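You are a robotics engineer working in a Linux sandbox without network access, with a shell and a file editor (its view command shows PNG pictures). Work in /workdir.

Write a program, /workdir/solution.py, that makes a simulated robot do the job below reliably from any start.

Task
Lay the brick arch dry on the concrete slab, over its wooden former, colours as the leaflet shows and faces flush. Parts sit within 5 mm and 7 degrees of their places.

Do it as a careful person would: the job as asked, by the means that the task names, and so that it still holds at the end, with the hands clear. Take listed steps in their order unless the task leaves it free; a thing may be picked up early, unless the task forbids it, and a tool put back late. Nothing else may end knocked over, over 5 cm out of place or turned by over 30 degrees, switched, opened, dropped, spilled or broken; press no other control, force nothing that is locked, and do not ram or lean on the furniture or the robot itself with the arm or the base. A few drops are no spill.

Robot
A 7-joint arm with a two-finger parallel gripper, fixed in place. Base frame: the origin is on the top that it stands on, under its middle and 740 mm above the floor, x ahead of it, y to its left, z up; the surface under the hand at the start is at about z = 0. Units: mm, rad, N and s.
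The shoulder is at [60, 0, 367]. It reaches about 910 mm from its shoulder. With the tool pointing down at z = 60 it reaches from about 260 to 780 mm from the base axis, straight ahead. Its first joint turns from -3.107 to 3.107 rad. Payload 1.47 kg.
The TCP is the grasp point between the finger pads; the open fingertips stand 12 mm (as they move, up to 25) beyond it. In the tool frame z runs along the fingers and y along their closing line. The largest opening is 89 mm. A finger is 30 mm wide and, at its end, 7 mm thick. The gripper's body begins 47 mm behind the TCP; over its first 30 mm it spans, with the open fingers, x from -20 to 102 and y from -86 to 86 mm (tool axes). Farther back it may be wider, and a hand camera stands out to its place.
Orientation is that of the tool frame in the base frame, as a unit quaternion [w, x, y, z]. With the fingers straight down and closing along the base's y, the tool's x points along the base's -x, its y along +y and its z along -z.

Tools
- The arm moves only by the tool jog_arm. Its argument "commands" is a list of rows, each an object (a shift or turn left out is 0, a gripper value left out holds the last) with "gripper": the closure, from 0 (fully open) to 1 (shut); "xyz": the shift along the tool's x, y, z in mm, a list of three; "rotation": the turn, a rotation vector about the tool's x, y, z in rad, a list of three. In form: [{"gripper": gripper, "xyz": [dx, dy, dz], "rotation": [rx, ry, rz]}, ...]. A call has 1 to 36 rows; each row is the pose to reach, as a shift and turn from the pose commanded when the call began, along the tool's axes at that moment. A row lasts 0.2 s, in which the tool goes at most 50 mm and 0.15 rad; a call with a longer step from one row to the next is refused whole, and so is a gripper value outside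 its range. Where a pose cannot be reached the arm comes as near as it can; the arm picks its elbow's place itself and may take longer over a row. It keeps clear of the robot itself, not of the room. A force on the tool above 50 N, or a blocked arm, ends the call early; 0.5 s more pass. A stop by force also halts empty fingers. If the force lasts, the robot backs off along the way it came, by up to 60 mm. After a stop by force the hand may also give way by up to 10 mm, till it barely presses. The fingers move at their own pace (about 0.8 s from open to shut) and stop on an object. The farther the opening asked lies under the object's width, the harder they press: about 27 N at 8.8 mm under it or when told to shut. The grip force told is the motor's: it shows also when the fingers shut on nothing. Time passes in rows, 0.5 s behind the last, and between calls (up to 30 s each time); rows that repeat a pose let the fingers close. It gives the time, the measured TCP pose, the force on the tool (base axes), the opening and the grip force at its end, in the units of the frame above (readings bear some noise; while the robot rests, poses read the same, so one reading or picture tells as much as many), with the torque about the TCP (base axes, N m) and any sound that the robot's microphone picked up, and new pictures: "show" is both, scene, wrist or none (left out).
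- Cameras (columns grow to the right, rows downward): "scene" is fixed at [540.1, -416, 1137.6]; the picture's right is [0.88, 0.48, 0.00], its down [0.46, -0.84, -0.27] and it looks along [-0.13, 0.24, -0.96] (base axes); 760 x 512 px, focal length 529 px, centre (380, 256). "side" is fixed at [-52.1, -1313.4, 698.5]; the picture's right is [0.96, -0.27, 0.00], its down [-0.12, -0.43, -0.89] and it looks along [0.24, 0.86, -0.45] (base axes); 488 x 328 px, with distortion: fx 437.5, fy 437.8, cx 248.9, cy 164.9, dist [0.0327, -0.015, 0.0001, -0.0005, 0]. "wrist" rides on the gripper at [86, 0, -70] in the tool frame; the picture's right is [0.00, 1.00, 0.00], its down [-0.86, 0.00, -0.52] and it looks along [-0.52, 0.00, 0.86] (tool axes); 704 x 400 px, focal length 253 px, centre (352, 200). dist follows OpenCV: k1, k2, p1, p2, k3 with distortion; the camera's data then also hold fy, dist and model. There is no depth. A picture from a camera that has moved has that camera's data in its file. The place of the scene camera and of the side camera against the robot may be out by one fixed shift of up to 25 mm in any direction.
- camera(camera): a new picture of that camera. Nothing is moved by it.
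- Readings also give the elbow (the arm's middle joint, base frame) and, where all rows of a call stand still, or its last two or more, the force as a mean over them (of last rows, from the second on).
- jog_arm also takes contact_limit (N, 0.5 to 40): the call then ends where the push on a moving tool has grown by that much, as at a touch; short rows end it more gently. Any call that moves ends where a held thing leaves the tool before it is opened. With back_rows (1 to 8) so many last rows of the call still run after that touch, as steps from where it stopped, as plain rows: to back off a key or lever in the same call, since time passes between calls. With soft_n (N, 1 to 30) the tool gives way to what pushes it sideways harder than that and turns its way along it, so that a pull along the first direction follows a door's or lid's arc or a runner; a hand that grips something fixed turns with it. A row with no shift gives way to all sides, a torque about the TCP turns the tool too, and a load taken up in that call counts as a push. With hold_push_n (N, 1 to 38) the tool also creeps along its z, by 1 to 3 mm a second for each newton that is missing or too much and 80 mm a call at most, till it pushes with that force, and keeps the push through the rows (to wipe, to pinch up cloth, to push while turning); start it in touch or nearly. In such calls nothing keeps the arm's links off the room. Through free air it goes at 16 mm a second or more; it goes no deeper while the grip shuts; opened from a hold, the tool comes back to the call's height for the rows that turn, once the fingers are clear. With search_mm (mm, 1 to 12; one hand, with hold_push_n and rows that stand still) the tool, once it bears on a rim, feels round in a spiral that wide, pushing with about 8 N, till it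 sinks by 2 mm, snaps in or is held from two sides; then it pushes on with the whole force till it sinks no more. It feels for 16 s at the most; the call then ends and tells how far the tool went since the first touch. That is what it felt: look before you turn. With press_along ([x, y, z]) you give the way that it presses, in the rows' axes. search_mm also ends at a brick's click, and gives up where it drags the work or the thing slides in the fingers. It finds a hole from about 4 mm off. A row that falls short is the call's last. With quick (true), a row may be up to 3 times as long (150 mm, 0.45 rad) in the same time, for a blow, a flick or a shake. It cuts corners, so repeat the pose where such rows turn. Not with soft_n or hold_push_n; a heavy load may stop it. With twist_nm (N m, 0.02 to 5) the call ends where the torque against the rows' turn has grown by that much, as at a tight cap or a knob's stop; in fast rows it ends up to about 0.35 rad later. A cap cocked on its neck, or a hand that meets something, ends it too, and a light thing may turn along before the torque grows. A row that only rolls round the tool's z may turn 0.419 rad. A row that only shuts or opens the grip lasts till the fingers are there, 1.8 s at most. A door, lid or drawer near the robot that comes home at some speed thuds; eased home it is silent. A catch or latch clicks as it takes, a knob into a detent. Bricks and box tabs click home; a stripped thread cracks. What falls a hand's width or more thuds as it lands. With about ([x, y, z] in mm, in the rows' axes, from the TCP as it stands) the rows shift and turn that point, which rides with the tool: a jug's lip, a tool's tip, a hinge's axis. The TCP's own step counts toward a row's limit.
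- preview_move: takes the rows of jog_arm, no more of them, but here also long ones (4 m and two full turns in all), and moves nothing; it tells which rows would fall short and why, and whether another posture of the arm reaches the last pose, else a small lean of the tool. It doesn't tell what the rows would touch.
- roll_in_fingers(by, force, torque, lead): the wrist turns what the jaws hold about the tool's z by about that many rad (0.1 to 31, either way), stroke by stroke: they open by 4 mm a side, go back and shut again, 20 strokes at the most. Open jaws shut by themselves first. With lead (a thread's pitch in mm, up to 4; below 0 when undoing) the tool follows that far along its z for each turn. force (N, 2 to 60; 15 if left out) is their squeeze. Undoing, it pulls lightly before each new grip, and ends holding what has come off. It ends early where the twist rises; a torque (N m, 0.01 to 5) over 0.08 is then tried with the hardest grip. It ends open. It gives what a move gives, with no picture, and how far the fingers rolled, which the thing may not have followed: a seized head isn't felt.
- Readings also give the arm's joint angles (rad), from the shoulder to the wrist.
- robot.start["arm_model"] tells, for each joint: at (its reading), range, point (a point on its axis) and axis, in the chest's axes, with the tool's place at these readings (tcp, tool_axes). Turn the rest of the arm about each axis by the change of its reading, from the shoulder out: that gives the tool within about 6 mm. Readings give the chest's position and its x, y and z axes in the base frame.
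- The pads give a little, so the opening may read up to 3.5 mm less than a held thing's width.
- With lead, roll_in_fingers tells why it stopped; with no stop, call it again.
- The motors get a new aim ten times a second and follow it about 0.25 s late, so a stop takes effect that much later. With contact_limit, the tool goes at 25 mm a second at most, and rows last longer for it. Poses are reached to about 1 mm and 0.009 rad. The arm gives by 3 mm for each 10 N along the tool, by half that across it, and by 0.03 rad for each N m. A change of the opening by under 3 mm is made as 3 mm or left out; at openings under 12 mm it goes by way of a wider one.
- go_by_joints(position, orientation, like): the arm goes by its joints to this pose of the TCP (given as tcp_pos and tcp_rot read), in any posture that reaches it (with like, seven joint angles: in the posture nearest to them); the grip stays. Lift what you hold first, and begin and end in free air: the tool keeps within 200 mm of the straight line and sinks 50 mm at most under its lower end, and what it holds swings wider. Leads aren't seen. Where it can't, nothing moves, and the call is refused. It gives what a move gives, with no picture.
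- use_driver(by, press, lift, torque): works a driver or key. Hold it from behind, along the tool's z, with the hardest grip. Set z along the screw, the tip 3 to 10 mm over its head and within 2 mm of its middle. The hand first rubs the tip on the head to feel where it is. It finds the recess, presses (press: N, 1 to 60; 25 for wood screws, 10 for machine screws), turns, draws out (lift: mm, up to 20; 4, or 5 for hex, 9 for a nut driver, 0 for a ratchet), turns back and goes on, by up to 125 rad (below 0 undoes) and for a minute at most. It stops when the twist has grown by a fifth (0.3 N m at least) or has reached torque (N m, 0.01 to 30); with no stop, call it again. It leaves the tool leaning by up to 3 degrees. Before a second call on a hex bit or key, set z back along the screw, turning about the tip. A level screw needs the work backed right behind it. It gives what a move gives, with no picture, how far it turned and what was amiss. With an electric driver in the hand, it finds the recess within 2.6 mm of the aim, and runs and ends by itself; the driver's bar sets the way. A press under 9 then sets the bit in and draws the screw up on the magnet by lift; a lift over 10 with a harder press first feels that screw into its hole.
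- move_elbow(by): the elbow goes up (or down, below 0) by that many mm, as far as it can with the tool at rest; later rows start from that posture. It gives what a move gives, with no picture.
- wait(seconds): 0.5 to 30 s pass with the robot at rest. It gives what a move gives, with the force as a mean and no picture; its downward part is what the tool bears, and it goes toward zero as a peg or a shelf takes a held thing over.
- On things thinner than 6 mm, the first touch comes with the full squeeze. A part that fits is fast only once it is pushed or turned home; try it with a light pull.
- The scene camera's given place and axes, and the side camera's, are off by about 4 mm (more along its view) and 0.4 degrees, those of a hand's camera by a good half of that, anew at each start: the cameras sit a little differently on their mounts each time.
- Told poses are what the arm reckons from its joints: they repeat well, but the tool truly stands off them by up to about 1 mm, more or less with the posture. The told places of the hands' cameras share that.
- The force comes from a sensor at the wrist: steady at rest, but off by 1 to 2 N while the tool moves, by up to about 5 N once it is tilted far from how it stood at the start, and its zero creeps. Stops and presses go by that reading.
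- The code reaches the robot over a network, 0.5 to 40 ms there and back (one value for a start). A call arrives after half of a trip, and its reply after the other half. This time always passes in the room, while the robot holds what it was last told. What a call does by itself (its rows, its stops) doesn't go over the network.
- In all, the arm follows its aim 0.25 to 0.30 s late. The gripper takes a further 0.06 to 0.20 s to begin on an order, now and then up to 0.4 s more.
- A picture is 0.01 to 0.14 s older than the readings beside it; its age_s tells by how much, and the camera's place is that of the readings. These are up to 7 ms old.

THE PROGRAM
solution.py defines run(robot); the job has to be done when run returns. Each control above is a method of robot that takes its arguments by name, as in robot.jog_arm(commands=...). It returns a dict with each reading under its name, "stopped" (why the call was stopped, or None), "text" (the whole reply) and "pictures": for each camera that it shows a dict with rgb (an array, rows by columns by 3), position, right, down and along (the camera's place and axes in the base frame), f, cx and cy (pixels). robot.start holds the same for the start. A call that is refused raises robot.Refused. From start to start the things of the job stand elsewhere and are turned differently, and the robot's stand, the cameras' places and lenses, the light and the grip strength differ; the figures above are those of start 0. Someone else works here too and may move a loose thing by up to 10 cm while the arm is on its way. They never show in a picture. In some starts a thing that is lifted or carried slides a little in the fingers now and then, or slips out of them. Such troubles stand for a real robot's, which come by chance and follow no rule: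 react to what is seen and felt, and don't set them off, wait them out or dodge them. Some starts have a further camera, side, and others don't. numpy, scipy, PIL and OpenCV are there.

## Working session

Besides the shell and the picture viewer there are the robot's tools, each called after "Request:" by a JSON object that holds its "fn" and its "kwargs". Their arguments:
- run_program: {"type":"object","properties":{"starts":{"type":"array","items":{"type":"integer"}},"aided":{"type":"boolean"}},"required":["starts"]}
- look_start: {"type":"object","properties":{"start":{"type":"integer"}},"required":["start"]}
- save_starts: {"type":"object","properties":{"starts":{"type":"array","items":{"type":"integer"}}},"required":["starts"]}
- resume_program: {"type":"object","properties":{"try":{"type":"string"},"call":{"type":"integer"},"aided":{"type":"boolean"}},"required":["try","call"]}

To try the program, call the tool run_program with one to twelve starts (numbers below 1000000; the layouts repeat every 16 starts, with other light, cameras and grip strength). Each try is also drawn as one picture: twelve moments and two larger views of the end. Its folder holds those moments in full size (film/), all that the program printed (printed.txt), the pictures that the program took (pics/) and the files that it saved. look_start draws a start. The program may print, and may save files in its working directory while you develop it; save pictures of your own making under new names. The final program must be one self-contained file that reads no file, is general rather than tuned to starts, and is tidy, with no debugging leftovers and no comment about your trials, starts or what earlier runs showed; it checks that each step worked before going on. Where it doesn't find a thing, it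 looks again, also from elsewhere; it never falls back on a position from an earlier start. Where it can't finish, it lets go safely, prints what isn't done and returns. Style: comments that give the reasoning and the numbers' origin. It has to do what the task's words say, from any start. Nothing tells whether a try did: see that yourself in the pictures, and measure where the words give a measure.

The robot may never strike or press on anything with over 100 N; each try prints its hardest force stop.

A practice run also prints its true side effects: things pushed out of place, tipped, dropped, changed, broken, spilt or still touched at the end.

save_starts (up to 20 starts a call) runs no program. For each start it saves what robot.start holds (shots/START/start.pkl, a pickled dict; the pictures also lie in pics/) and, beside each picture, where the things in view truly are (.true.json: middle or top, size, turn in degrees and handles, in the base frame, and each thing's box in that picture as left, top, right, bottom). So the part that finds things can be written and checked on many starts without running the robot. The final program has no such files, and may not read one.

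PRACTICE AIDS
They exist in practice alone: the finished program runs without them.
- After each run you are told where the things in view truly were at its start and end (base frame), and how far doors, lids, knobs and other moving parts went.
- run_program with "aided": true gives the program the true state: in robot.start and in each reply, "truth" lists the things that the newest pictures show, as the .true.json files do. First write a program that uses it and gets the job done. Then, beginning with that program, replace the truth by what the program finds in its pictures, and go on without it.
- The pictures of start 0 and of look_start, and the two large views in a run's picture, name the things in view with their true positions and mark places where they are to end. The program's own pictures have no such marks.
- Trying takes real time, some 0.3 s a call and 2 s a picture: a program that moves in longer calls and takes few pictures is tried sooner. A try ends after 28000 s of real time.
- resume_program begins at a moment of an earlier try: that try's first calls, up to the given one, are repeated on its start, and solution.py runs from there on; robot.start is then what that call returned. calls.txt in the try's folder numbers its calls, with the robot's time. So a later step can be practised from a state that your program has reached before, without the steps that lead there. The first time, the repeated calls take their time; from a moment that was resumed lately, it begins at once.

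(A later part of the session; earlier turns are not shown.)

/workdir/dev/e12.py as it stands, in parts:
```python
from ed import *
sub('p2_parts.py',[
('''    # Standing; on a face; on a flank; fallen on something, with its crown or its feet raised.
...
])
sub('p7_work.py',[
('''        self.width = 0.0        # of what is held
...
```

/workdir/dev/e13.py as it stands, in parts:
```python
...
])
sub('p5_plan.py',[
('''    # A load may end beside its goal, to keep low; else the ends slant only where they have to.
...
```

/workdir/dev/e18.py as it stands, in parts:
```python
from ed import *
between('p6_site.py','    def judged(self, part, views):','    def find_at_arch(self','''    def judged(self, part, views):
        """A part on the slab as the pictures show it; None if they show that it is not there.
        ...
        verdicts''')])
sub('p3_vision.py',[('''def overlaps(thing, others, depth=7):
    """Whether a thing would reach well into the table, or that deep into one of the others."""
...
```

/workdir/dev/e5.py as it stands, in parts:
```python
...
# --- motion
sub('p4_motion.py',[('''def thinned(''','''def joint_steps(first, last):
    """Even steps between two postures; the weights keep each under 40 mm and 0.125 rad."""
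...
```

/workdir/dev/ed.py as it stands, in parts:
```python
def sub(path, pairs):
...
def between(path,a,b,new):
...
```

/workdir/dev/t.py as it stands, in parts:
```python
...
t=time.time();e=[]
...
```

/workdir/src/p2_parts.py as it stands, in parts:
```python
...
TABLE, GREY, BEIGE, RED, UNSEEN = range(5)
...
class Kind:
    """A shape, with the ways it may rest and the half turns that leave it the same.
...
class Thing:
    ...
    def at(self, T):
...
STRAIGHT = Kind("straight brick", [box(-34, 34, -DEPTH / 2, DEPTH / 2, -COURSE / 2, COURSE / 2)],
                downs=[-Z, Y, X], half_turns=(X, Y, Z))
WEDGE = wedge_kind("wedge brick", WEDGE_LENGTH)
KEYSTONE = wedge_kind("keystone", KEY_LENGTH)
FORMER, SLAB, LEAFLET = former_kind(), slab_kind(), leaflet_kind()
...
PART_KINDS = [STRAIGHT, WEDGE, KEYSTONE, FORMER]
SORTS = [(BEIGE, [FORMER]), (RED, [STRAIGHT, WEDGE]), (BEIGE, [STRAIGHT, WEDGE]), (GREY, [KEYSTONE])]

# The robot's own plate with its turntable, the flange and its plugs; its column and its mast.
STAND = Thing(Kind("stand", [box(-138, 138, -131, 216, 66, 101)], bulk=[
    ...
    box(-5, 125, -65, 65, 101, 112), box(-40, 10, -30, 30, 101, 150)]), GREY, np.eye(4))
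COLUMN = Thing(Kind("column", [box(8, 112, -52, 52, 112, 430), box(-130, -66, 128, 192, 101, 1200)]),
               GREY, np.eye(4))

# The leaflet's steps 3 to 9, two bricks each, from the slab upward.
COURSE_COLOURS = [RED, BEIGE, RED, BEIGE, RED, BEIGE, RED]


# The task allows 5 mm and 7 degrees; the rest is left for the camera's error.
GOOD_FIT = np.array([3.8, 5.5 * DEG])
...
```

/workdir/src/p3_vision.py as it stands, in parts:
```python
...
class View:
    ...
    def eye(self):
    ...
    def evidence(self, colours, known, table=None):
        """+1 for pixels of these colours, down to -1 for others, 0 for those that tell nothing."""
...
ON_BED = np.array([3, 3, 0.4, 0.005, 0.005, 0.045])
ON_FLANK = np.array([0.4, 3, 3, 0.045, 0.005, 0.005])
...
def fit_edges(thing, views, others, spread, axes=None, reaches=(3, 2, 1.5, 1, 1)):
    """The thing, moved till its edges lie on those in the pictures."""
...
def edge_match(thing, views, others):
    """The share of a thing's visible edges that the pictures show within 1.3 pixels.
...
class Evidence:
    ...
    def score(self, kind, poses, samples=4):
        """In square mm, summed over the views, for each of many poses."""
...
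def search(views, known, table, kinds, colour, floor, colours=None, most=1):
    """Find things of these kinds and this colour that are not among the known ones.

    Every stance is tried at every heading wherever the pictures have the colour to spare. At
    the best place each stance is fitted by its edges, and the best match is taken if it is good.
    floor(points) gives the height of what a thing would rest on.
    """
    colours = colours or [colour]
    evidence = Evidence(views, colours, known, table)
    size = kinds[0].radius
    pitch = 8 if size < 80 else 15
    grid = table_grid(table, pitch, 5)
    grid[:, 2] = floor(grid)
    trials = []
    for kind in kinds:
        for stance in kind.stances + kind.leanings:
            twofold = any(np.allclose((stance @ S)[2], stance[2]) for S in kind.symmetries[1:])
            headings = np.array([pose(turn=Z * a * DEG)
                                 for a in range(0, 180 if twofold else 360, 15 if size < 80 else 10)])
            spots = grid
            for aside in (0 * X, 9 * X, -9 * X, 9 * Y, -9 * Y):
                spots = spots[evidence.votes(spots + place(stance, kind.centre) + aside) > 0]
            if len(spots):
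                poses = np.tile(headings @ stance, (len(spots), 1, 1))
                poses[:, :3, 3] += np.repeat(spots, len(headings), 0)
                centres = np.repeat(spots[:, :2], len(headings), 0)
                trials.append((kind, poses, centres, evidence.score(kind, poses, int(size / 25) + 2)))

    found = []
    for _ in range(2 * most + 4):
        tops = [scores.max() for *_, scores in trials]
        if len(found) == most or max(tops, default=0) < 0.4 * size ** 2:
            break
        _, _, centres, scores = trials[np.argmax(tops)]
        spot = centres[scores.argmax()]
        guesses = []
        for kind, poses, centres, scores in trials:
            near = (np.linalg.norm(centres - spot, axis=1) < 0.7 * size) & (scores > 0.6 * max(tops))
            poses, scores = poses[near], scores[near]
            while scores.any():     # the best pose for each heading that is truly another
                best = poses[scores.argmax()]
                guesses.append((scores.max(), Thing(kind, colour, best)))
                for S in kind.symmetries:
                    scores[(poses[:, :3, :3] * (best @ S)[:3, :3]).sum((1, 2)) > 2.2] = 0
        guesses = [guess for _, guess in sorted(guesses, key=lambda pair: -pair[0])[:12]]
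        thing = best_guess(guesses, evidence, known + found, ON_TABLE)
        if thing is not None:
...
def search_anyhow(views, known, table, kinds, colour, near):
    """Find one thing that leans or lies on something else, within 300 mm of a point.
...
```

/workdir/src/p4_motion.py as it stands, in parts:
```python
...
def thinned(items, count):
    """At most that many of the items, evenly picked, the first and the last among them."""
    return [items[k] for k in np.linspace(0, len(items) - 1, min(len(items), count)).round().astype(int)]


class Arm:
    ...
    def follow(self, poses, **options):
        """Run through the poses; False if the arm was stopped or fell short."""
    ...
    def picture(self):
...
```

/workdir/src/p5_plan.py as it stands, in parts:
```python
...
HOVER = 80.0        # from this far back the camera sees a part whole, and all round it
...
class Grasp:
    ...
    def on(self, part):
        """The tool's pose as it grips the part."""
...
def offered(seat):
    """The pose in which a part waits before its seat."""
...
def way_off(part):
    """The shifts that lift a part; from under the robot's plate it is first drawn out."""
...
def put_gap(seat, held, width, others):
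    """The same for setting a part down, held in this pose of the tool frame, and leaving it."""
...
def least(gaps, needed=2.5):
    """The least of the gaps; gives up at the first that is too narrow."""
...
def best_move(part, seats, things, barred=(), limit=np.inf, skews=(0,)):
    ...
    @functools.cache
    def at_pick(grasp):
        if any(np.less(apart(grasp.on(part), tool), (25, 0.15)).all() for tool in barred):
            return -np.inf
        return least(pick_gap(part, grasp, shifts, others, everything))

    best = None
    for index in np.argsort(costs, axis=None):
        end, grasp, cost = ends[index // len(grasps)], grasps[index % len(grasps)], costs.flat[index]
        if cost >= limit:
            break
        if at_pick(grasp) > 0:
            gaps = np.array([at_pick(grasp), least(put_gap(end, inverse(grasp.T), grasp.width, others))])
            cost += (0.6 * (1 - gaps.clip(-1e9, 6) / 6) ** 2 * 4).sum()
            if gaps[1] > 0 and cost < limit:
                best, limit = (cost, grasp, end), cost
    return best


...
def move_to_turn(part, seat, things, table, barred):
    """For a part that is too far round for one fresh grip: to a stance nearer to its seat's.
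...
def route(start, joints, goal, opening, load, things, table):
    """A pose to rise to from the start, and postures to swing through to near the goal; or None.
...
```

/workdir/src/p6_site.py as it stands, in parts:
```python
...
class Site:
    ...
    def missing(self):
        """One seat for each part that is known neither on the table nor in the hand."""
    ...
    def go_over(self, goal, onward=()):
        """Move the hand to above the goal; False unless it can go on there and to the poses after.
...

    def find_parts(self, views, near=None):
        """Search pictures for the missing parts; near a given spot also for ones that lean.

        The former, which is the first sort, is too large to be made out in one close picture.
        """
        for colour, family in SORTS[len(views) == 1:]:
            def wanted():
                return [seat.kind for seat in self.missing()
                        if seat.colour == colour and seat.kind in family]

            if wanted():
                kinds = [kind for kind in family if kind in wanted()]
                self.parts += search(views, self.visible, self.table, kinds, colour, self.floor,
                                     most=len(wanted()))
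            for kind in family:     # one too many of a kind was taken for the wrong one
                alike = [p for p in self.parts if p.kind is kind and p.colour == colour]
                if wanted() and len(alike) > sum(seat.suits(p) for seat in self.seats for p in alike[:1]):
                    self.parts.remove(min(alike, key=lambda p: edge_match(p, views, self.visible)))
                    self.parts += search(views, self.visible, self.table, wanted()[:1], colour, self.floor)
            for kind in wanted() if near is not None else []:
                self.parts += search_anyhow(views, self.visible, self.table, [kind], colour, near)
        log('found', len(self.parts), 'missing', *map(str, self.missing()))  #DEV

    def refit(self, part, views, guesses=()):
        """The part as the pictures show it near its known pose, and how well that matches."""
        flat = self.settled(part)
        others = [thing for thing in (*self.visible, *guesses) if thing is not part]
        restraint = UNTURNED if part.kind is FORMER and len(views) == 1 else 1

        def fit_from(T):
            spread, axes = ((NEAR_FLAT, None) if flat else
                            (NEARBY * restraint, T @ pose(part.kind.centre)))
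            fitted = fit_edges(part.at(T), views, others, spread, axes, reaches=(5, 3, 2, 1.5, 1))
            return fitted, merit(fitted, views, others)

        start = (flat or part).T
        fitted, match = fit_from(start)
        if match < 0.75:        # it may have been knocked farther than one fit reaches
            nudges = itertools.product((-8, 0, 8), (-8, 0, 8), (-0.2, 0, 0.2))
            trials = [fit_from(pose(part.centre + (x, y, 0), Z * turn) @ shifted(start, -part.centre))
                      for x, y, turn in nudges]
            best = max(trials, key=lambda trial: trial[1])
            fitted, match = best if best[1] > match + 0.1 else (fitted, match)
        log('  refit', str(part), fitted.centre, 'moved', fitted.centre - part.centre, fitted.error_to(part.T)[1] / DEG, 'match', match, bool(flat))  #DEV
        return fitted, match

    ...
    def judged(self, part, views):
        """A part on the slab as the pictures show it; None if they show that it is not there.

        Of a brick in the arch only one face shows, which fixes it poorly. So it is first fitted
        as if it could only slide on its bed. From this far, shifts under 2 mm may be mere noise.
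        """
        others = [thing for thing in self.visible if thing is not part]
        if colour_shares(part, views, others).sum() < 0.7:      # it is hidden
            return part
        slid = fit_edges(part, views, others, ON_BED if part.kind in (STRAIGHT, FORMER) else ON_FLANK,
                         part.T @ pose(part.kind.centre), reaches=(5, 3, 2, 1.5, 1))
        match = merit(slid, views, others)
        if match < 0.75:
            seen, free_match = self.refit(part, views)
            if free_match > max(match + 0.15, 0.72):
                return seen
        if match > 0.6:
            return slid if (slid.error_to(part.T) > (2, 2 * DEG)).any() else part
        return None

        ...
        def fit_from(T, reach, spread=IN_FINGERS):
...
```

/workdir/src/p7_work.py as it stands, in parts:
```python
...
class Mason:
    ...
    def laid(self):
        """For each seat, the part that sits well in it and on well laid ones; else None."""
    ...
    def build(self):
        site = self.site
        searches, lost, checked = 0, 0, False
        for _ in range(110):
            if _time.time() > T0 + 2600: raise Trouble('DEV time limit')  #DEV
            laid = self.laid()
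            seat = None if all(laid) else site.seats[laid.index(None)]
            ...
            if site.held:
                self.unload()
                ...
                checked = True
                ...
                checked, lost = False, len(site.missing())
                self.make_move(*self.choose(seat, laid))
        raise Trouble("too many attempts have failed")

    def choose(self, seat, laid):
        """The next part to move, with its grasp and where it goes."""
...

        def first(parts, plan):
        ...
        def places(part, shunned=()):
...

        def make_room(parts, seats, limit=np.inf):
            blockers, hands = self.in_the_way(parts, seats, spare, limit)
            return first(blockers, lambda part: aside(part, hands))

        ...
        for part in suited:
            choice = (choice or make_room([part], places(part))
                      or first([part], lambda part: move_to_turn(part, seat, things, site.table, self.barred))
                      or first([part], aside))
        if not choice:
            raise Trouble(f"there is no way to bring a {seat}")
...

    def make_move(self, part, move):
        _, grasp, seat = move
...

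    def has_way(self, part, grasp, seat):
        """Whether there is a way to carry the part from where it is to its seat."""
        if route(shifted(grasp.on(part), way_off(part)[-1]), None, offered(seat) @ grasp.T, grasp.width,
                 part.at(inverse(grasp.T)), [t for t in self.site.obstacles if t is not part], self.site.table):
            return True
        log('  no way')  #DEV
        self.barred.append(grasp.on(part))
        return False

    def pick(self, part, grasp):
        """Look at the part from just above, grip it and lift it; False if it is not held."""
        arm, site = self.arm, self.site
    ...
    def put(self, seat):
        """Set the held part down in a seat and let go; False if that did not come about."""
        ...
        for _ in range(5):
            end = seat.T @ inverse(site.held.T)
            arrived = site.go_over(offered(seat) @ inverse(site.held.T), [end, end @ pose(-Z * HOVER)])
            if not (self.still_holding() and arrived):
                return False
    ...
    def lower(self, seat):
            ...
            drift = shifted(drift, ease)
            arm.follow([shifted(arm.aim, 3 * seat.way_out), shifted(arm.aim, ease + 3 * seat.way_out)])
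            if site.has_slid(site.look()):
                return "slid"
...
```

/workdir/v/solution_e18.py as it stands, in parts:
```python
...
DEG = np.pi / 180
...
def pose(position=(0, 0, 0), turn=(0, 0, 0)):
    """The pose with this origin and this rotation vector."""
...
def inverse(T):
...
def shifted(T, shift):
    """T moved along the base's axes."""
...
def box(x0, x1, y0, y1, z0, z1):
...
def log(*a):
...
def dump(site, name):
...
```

```bash
cd /workdir/dev; cat > e19.py <<'E'
from ed import *
sub('p2_parts.py',[('''SORTS = [(BEIGE, [FORMER]), (RED, [STRAIGHT, WEDGE]), (BEIGE, [STRAIGHT, WEDGE]), (GREY, [KEYSTONE])]
''','''SORTS = [(BEIGE, [FORMER]), (RED, [STRAIGHT, WEDGE]), (BEIGE, [STRAIGHT, WEDGE]),
         (GREY, [KEYSTONE])]
'''),('''COLUMN = Thing(Kind("column", [box(8, 112, -52, 52, 112, 430), box(-130, -66, 128, 192, 101, 1200)]),
               GREY, np.eye(4))
''','''COLUMN = Thing(Kind("column", [
    box(8, 112, -52, 52, 112, 430), box(-130, -66, 128, 192, 101, 1200)]), GREY, np.eye(4))
'''),('''RED, BEIGE, RED]


# The task''','''RED, BEIGE, RED]

# The task''')])
sub('p3_vision.py',[('''    pitch = 8 if size < 80 else 15
''','''    pitch, turn = (8, 15) if size < 80 else (15, 10)        # mm and degrees between trials
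'''),('''            headings = np.array([pose(turn=Z * a * DEG)
                                 for a in range(0, 180 if twofold else 360, 15 if size < 80 else 10)])
''','''            headings = np.array([pose(turn=Z * a * DEG)
                                 for a in range(0, 180 if twofold else 360, turn)])
'''),('''                trials.append((kind, poses, centres, evidence.score(kind, poses, int(size / 25) + 2)))
''','''                scores = evidence.score(kind, poses, int(size / 25) + 2)
                trials.append((kind, poses, centres, scores))
'''),('''            near = (np.linalg.norm(centres - spot, axis=1) < 0.7 * size) & (scores > 0.6 * max(tops))
''','''            near = np.linalg.norm(centres - spot, axis=1) < 0.7 * size
            near &= scores > 0.6 * max(tops)
''')])
sub('p4_motion.py',[('''    return [items[k] for k in np.linspace(0, len(items) - 1, min(len(items), count)).round().astype(int)]
''','''    return [items[round(k)] for k in np.linspace(0, len(items) - 1, min(len(items), count))]
''')])
sub('p5_plan.py',[('''        end, grasp, cost = ends[index // len(grasps)], grasps[index % len(grasps)], costs.flat[index]
''','''        end, grasp = ends[index // len(grasps)], grasps[index % len(grasps)]
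        cost = costs.flat[index]
'''),('''            gaps = np.array([at_pick(grasp), least(put_gap(end, inverse(grasp.T), grasp.width, others))])
            cost += (0.6 * (1 - gaps.clip(-1e9, 6) / 6) ** 2 * 4).sum()
            if gaps[1] > 0 and cost < limit:
''','''            at_put = least(put_gap(end, inverse(grasp.T), grasp.width, others))
            cost += sum(2.4 * max(1 - gap / 6, 0) ** 2 for gap in (at_pick(grasp), at_put))
            if cost < limit:
''')])
between('p6_site.py','    def find_parts(self','    def refit(self','''    def find_parts(self, views, near=None):
        """Search pictures for the missing parts; near a given spot also for ones that lean.

        The former, which is the first sort, is too large to be made out in one close picture.
        """
        def wanted():
            return [seat.kind for seat in self.missing()
                    if seat.colour == colour and seat.kind in family]

        def add(kinds):
            self.parts += search(views, self.visible, self.table,
                                 [kind for kind in family if kind in kinds], colour, self.floor,
                                 most=len(kinds))

        for colour, family in SORTS[len(views) == 1:]:
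            if wanted():
                add(wanted())
            for kind in family:     # one too many of a kind was taken for the wrong one
                alike, seats = ([t for t in things if t.kind is kind and t.colour == colour]
                                for things in (self.parts, self.seats))
                if wanted() and len(alike) > len(seats):
                    self.parts.remove(min(alike, key=lambda p: edge_match(p, views, self.visible)))
                    add(wanted()[:1])
            for kind in wanted() if near is not None else []:
                self.parts += search_anyhow(views, self.visible, self.table, [kind], colour, near)
        log('found', len(self.parts), 'missing', *map(str, self.missing()))  #DEV

''')
sub('p6_site.py',[('''            trials = [fit_from(pose(part.centre + (x, y, 0), Z * turn) @ shifted(start, -part.centre))
                      for x, y, turn in nudges]
''','''            centred = shifted(start, -part.centre)
            trials = [fit_from(pose(part.centre + (x, y, 0), Z * turn) @ centred)
                      for x, y, turn in nudges]
'''),('''        slid = fit_edges(part, views, others, ON_BED if part.kind in (STRAIGHT, FORMER) else ON_FLANK,
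                         part.T @ pose(part.kind.centre), reaches=(5, 3, 2, 1.5, 1))
''','''        spread = ON_BED if part.kind in (STRAIGHT, FORMER) else ON_FLANK
        slid = fit_edges(part, views, others, spread, part.T @ pose(part.kind.centre),
                         reaches=(5, 3, 2, 1.5, 1))
''')])
sub('p7_work.py',[('''                self.make_move(*self.choose(seat, laid))
''','''                self.work_toward(seat, laid)
'''),('''    def choose(self, seat, laid):''','''    def work_toward(self, seat, laid):
        """Make one move. When no other is left, the grasps that have failed get another chance."""
        try:
            part, (_, grasp, goal) = self.choose(seat, laid)
        except Trouble:
            if not self.barred:
                raise
            return self.barred.clear()
        log('MOVE', sum(map(bool, self.laid())), str(part), part.centre, '->', goal.centre, 'cost', _, 'w', grasp.width, 'lean', round(np.arccos(-.99999 * (part.T @ grasp.T)[2, 2]) / DEG), round(np.arccos(-.99999 * (goal.T @ grasp.T)[2, 2]) / DEG), 'real', _time.time() % 10000)  #DEV
        dump(self.site, f'state{self.arm.time:.0f}.pkl')  #DEV
        if self.has_way(part, grasp, goal) and self.pick(part, grasp) and self.put(goal):
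            self.barred.clear()

    def choose(self, seat, laid):'''),
('''        def make_room(parts, seats, limit=np.inf):
''','''        def turn(part):
            return move_to_turn(part, seat, things, site.table, self.barred)

        def make_room(parts, seats, limit=np.inf):
'''),('''            choice = (choice or make_room([part], places(part))
                      or first([part], lambda part: move_to_turn(part, seat, things, site.table, self.barred))
                      or first([part], aside))
''','''            choice = (choice or make_room([part], places(part)) or first([part], turn)
                      or first([part], aside))
'''),('''            end = seat.T @ inverse(site.held.T)
            arrived = site.go_over(offered(seat) @ inverse(site.held.T), [end, end @ pose(-Z * HOVER)])
''','''            offer, end = (T @ inverse(site.held.T) for T in (offered(seat), seat.T))
            arrived = site.go_over(offer, [end, end @ pose(-Z * HOVER)])
'''),('''            arm.follow([shifted(arm.aim, 3 * seat.way_out), shifted(arm.aim, ease + 3 * seat.way_out)])
''','''            freed = shifted(arm.aim, 3 * seat.way_out)
            arm.follow([freed, shifted(freed, ease)])
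''')])
between('p7_work.py','    def make_move(self','    def pick(self','''    def has_way(self, part, grasp, seat):
        """Whether there is a way to carry the part from where it is to its seat."""
        lifted, offer = shifted(grasp.on(part), way_off(part)[-1]), offered(seat) @ grasp.T
        rest = [thing for thing in self.site.obstacles if thing is not part]
        if route(lifted, None, offer, grasp.width, part.at(inverse(grasp.T)), rest, self.site.table):
            return True
        log('  no way')  #DEV
        self.barred.append(grasp.on(part))
        return False

''')
sub('p7_work.py',[('''        if route(lifted, None, offer, grasp.width, part.at(inverse(grasp.T)), rest, self.site.table):
''','''        load = part.at(inverse(grasp.T))
        if route(lifted, None, offer, grasp.width, load, rest, self.site.table):
''')])
E
python3 e19.py; cd ..; ./build.sh;  awk 'length>100 && !/#DEV/ {print FILENAME":"FNR": "$0}' src/*.py; cd dev; cat t8.py | head -30; timeout 500 python3 pt.py '017_start40[0-4]' | cut -c1-260
```

```text
2210 solution.py
# offline: search for the former in the survey pictures of tries (and in a late span)
from ov import *
import re
def survey_views(run):
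    L=open(f'/workdir/runs/{run}/log.txt').read().splitlines()
    k=next(i for i,l in enumerate(L) if l.startswith('slab')); w=L[k-1].split(); t=float(w[2] if w[1]=='swing' else w[1])
    return [view_at(run,tt) for tt,f in P.listing('/workdir/runs/'+run) if tt<t+3]
for run in sys.argv[1:]:
    run,*span=run.split(':')
    s=world(run); f=[p for p in s.parts if p.kind is FORMER][0]
    views=[view_at(run,tt) for tt,_ in P.listing('/workdir/runs/'+run) if float(span[0])<tt<float(span[1])] if span else survey_views(run)
    t0=time.time(); r=search(views,s.fixtures+([p for p in s.parts if p is not f] if span else []),s.table,[FORMER],BEIGE,s.floor)
    print(run,len(views),[(p.centre.round(),p.T[2,:3].round(2),(p.error_to(f.T)/[1,DEG]).round(1),round(merit(p,views,s.visible[:4]),2)) for p in r],round(time.time()-t0,1),flush=True)
017_start400 0:0.3 | 1:1.3 | 2:1.1 | 3:0.8 | 4:0.9 | 5:0.8 | 6:0.9 | 7:0.7 | 8:1.2 | 9:0.5 | 10:0.6 | 11:0.6 | 12:0.6 | 13:0.3 | 14:0.4 | 15:0.2 17
017_start402 0:0.4 | 1:1.1 | 2:1.1 | 3:0.8 | 4:0.8 | 5:0.9 | 6:1.2 | 7:0.3 | 8:1.3 | 9:0.4 | 10:1.0 | 11:0.6 | 12 ASIDE[ 219 -119   21]:1.6 w66 14/14 | 12:0.7 | 13:0.5 | 14:1.0 | 15:0.3 20
017_start403 0:0.3 | 1:1.1 | 2:1.1 | 3:0.8 | 4:0.8 | 5:1.1 | 6 ASIDE[508 -48  15]:1.7 w68 0/0 | 6:0.8 | 7:0.2 | 8:0.2 | 9:0.4 | 10:0.4 | 11:0.6 | 12:0.6 | 13:0.3 | 14:0.3 | 15 ASIDE[792  88  46]:1.0 | 15:0.3 24
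017_start404 0:2.0 w44 70/0 | 1:1.5 w50 20/20 | 2:1.1 | 3:0.8 | 4:0.8 | 5:0.8 | 6:1.8 w50 10/10 | 7:0.4 | 8:0.6 | 9:0.6 | 10:0.8 | 11:0.6 | 12:0.6 | 13:0.3 | 14:0.4 | 15 ASIDE[697 469  47]:2.1 w57 20/20 | 15:0.3 17
```

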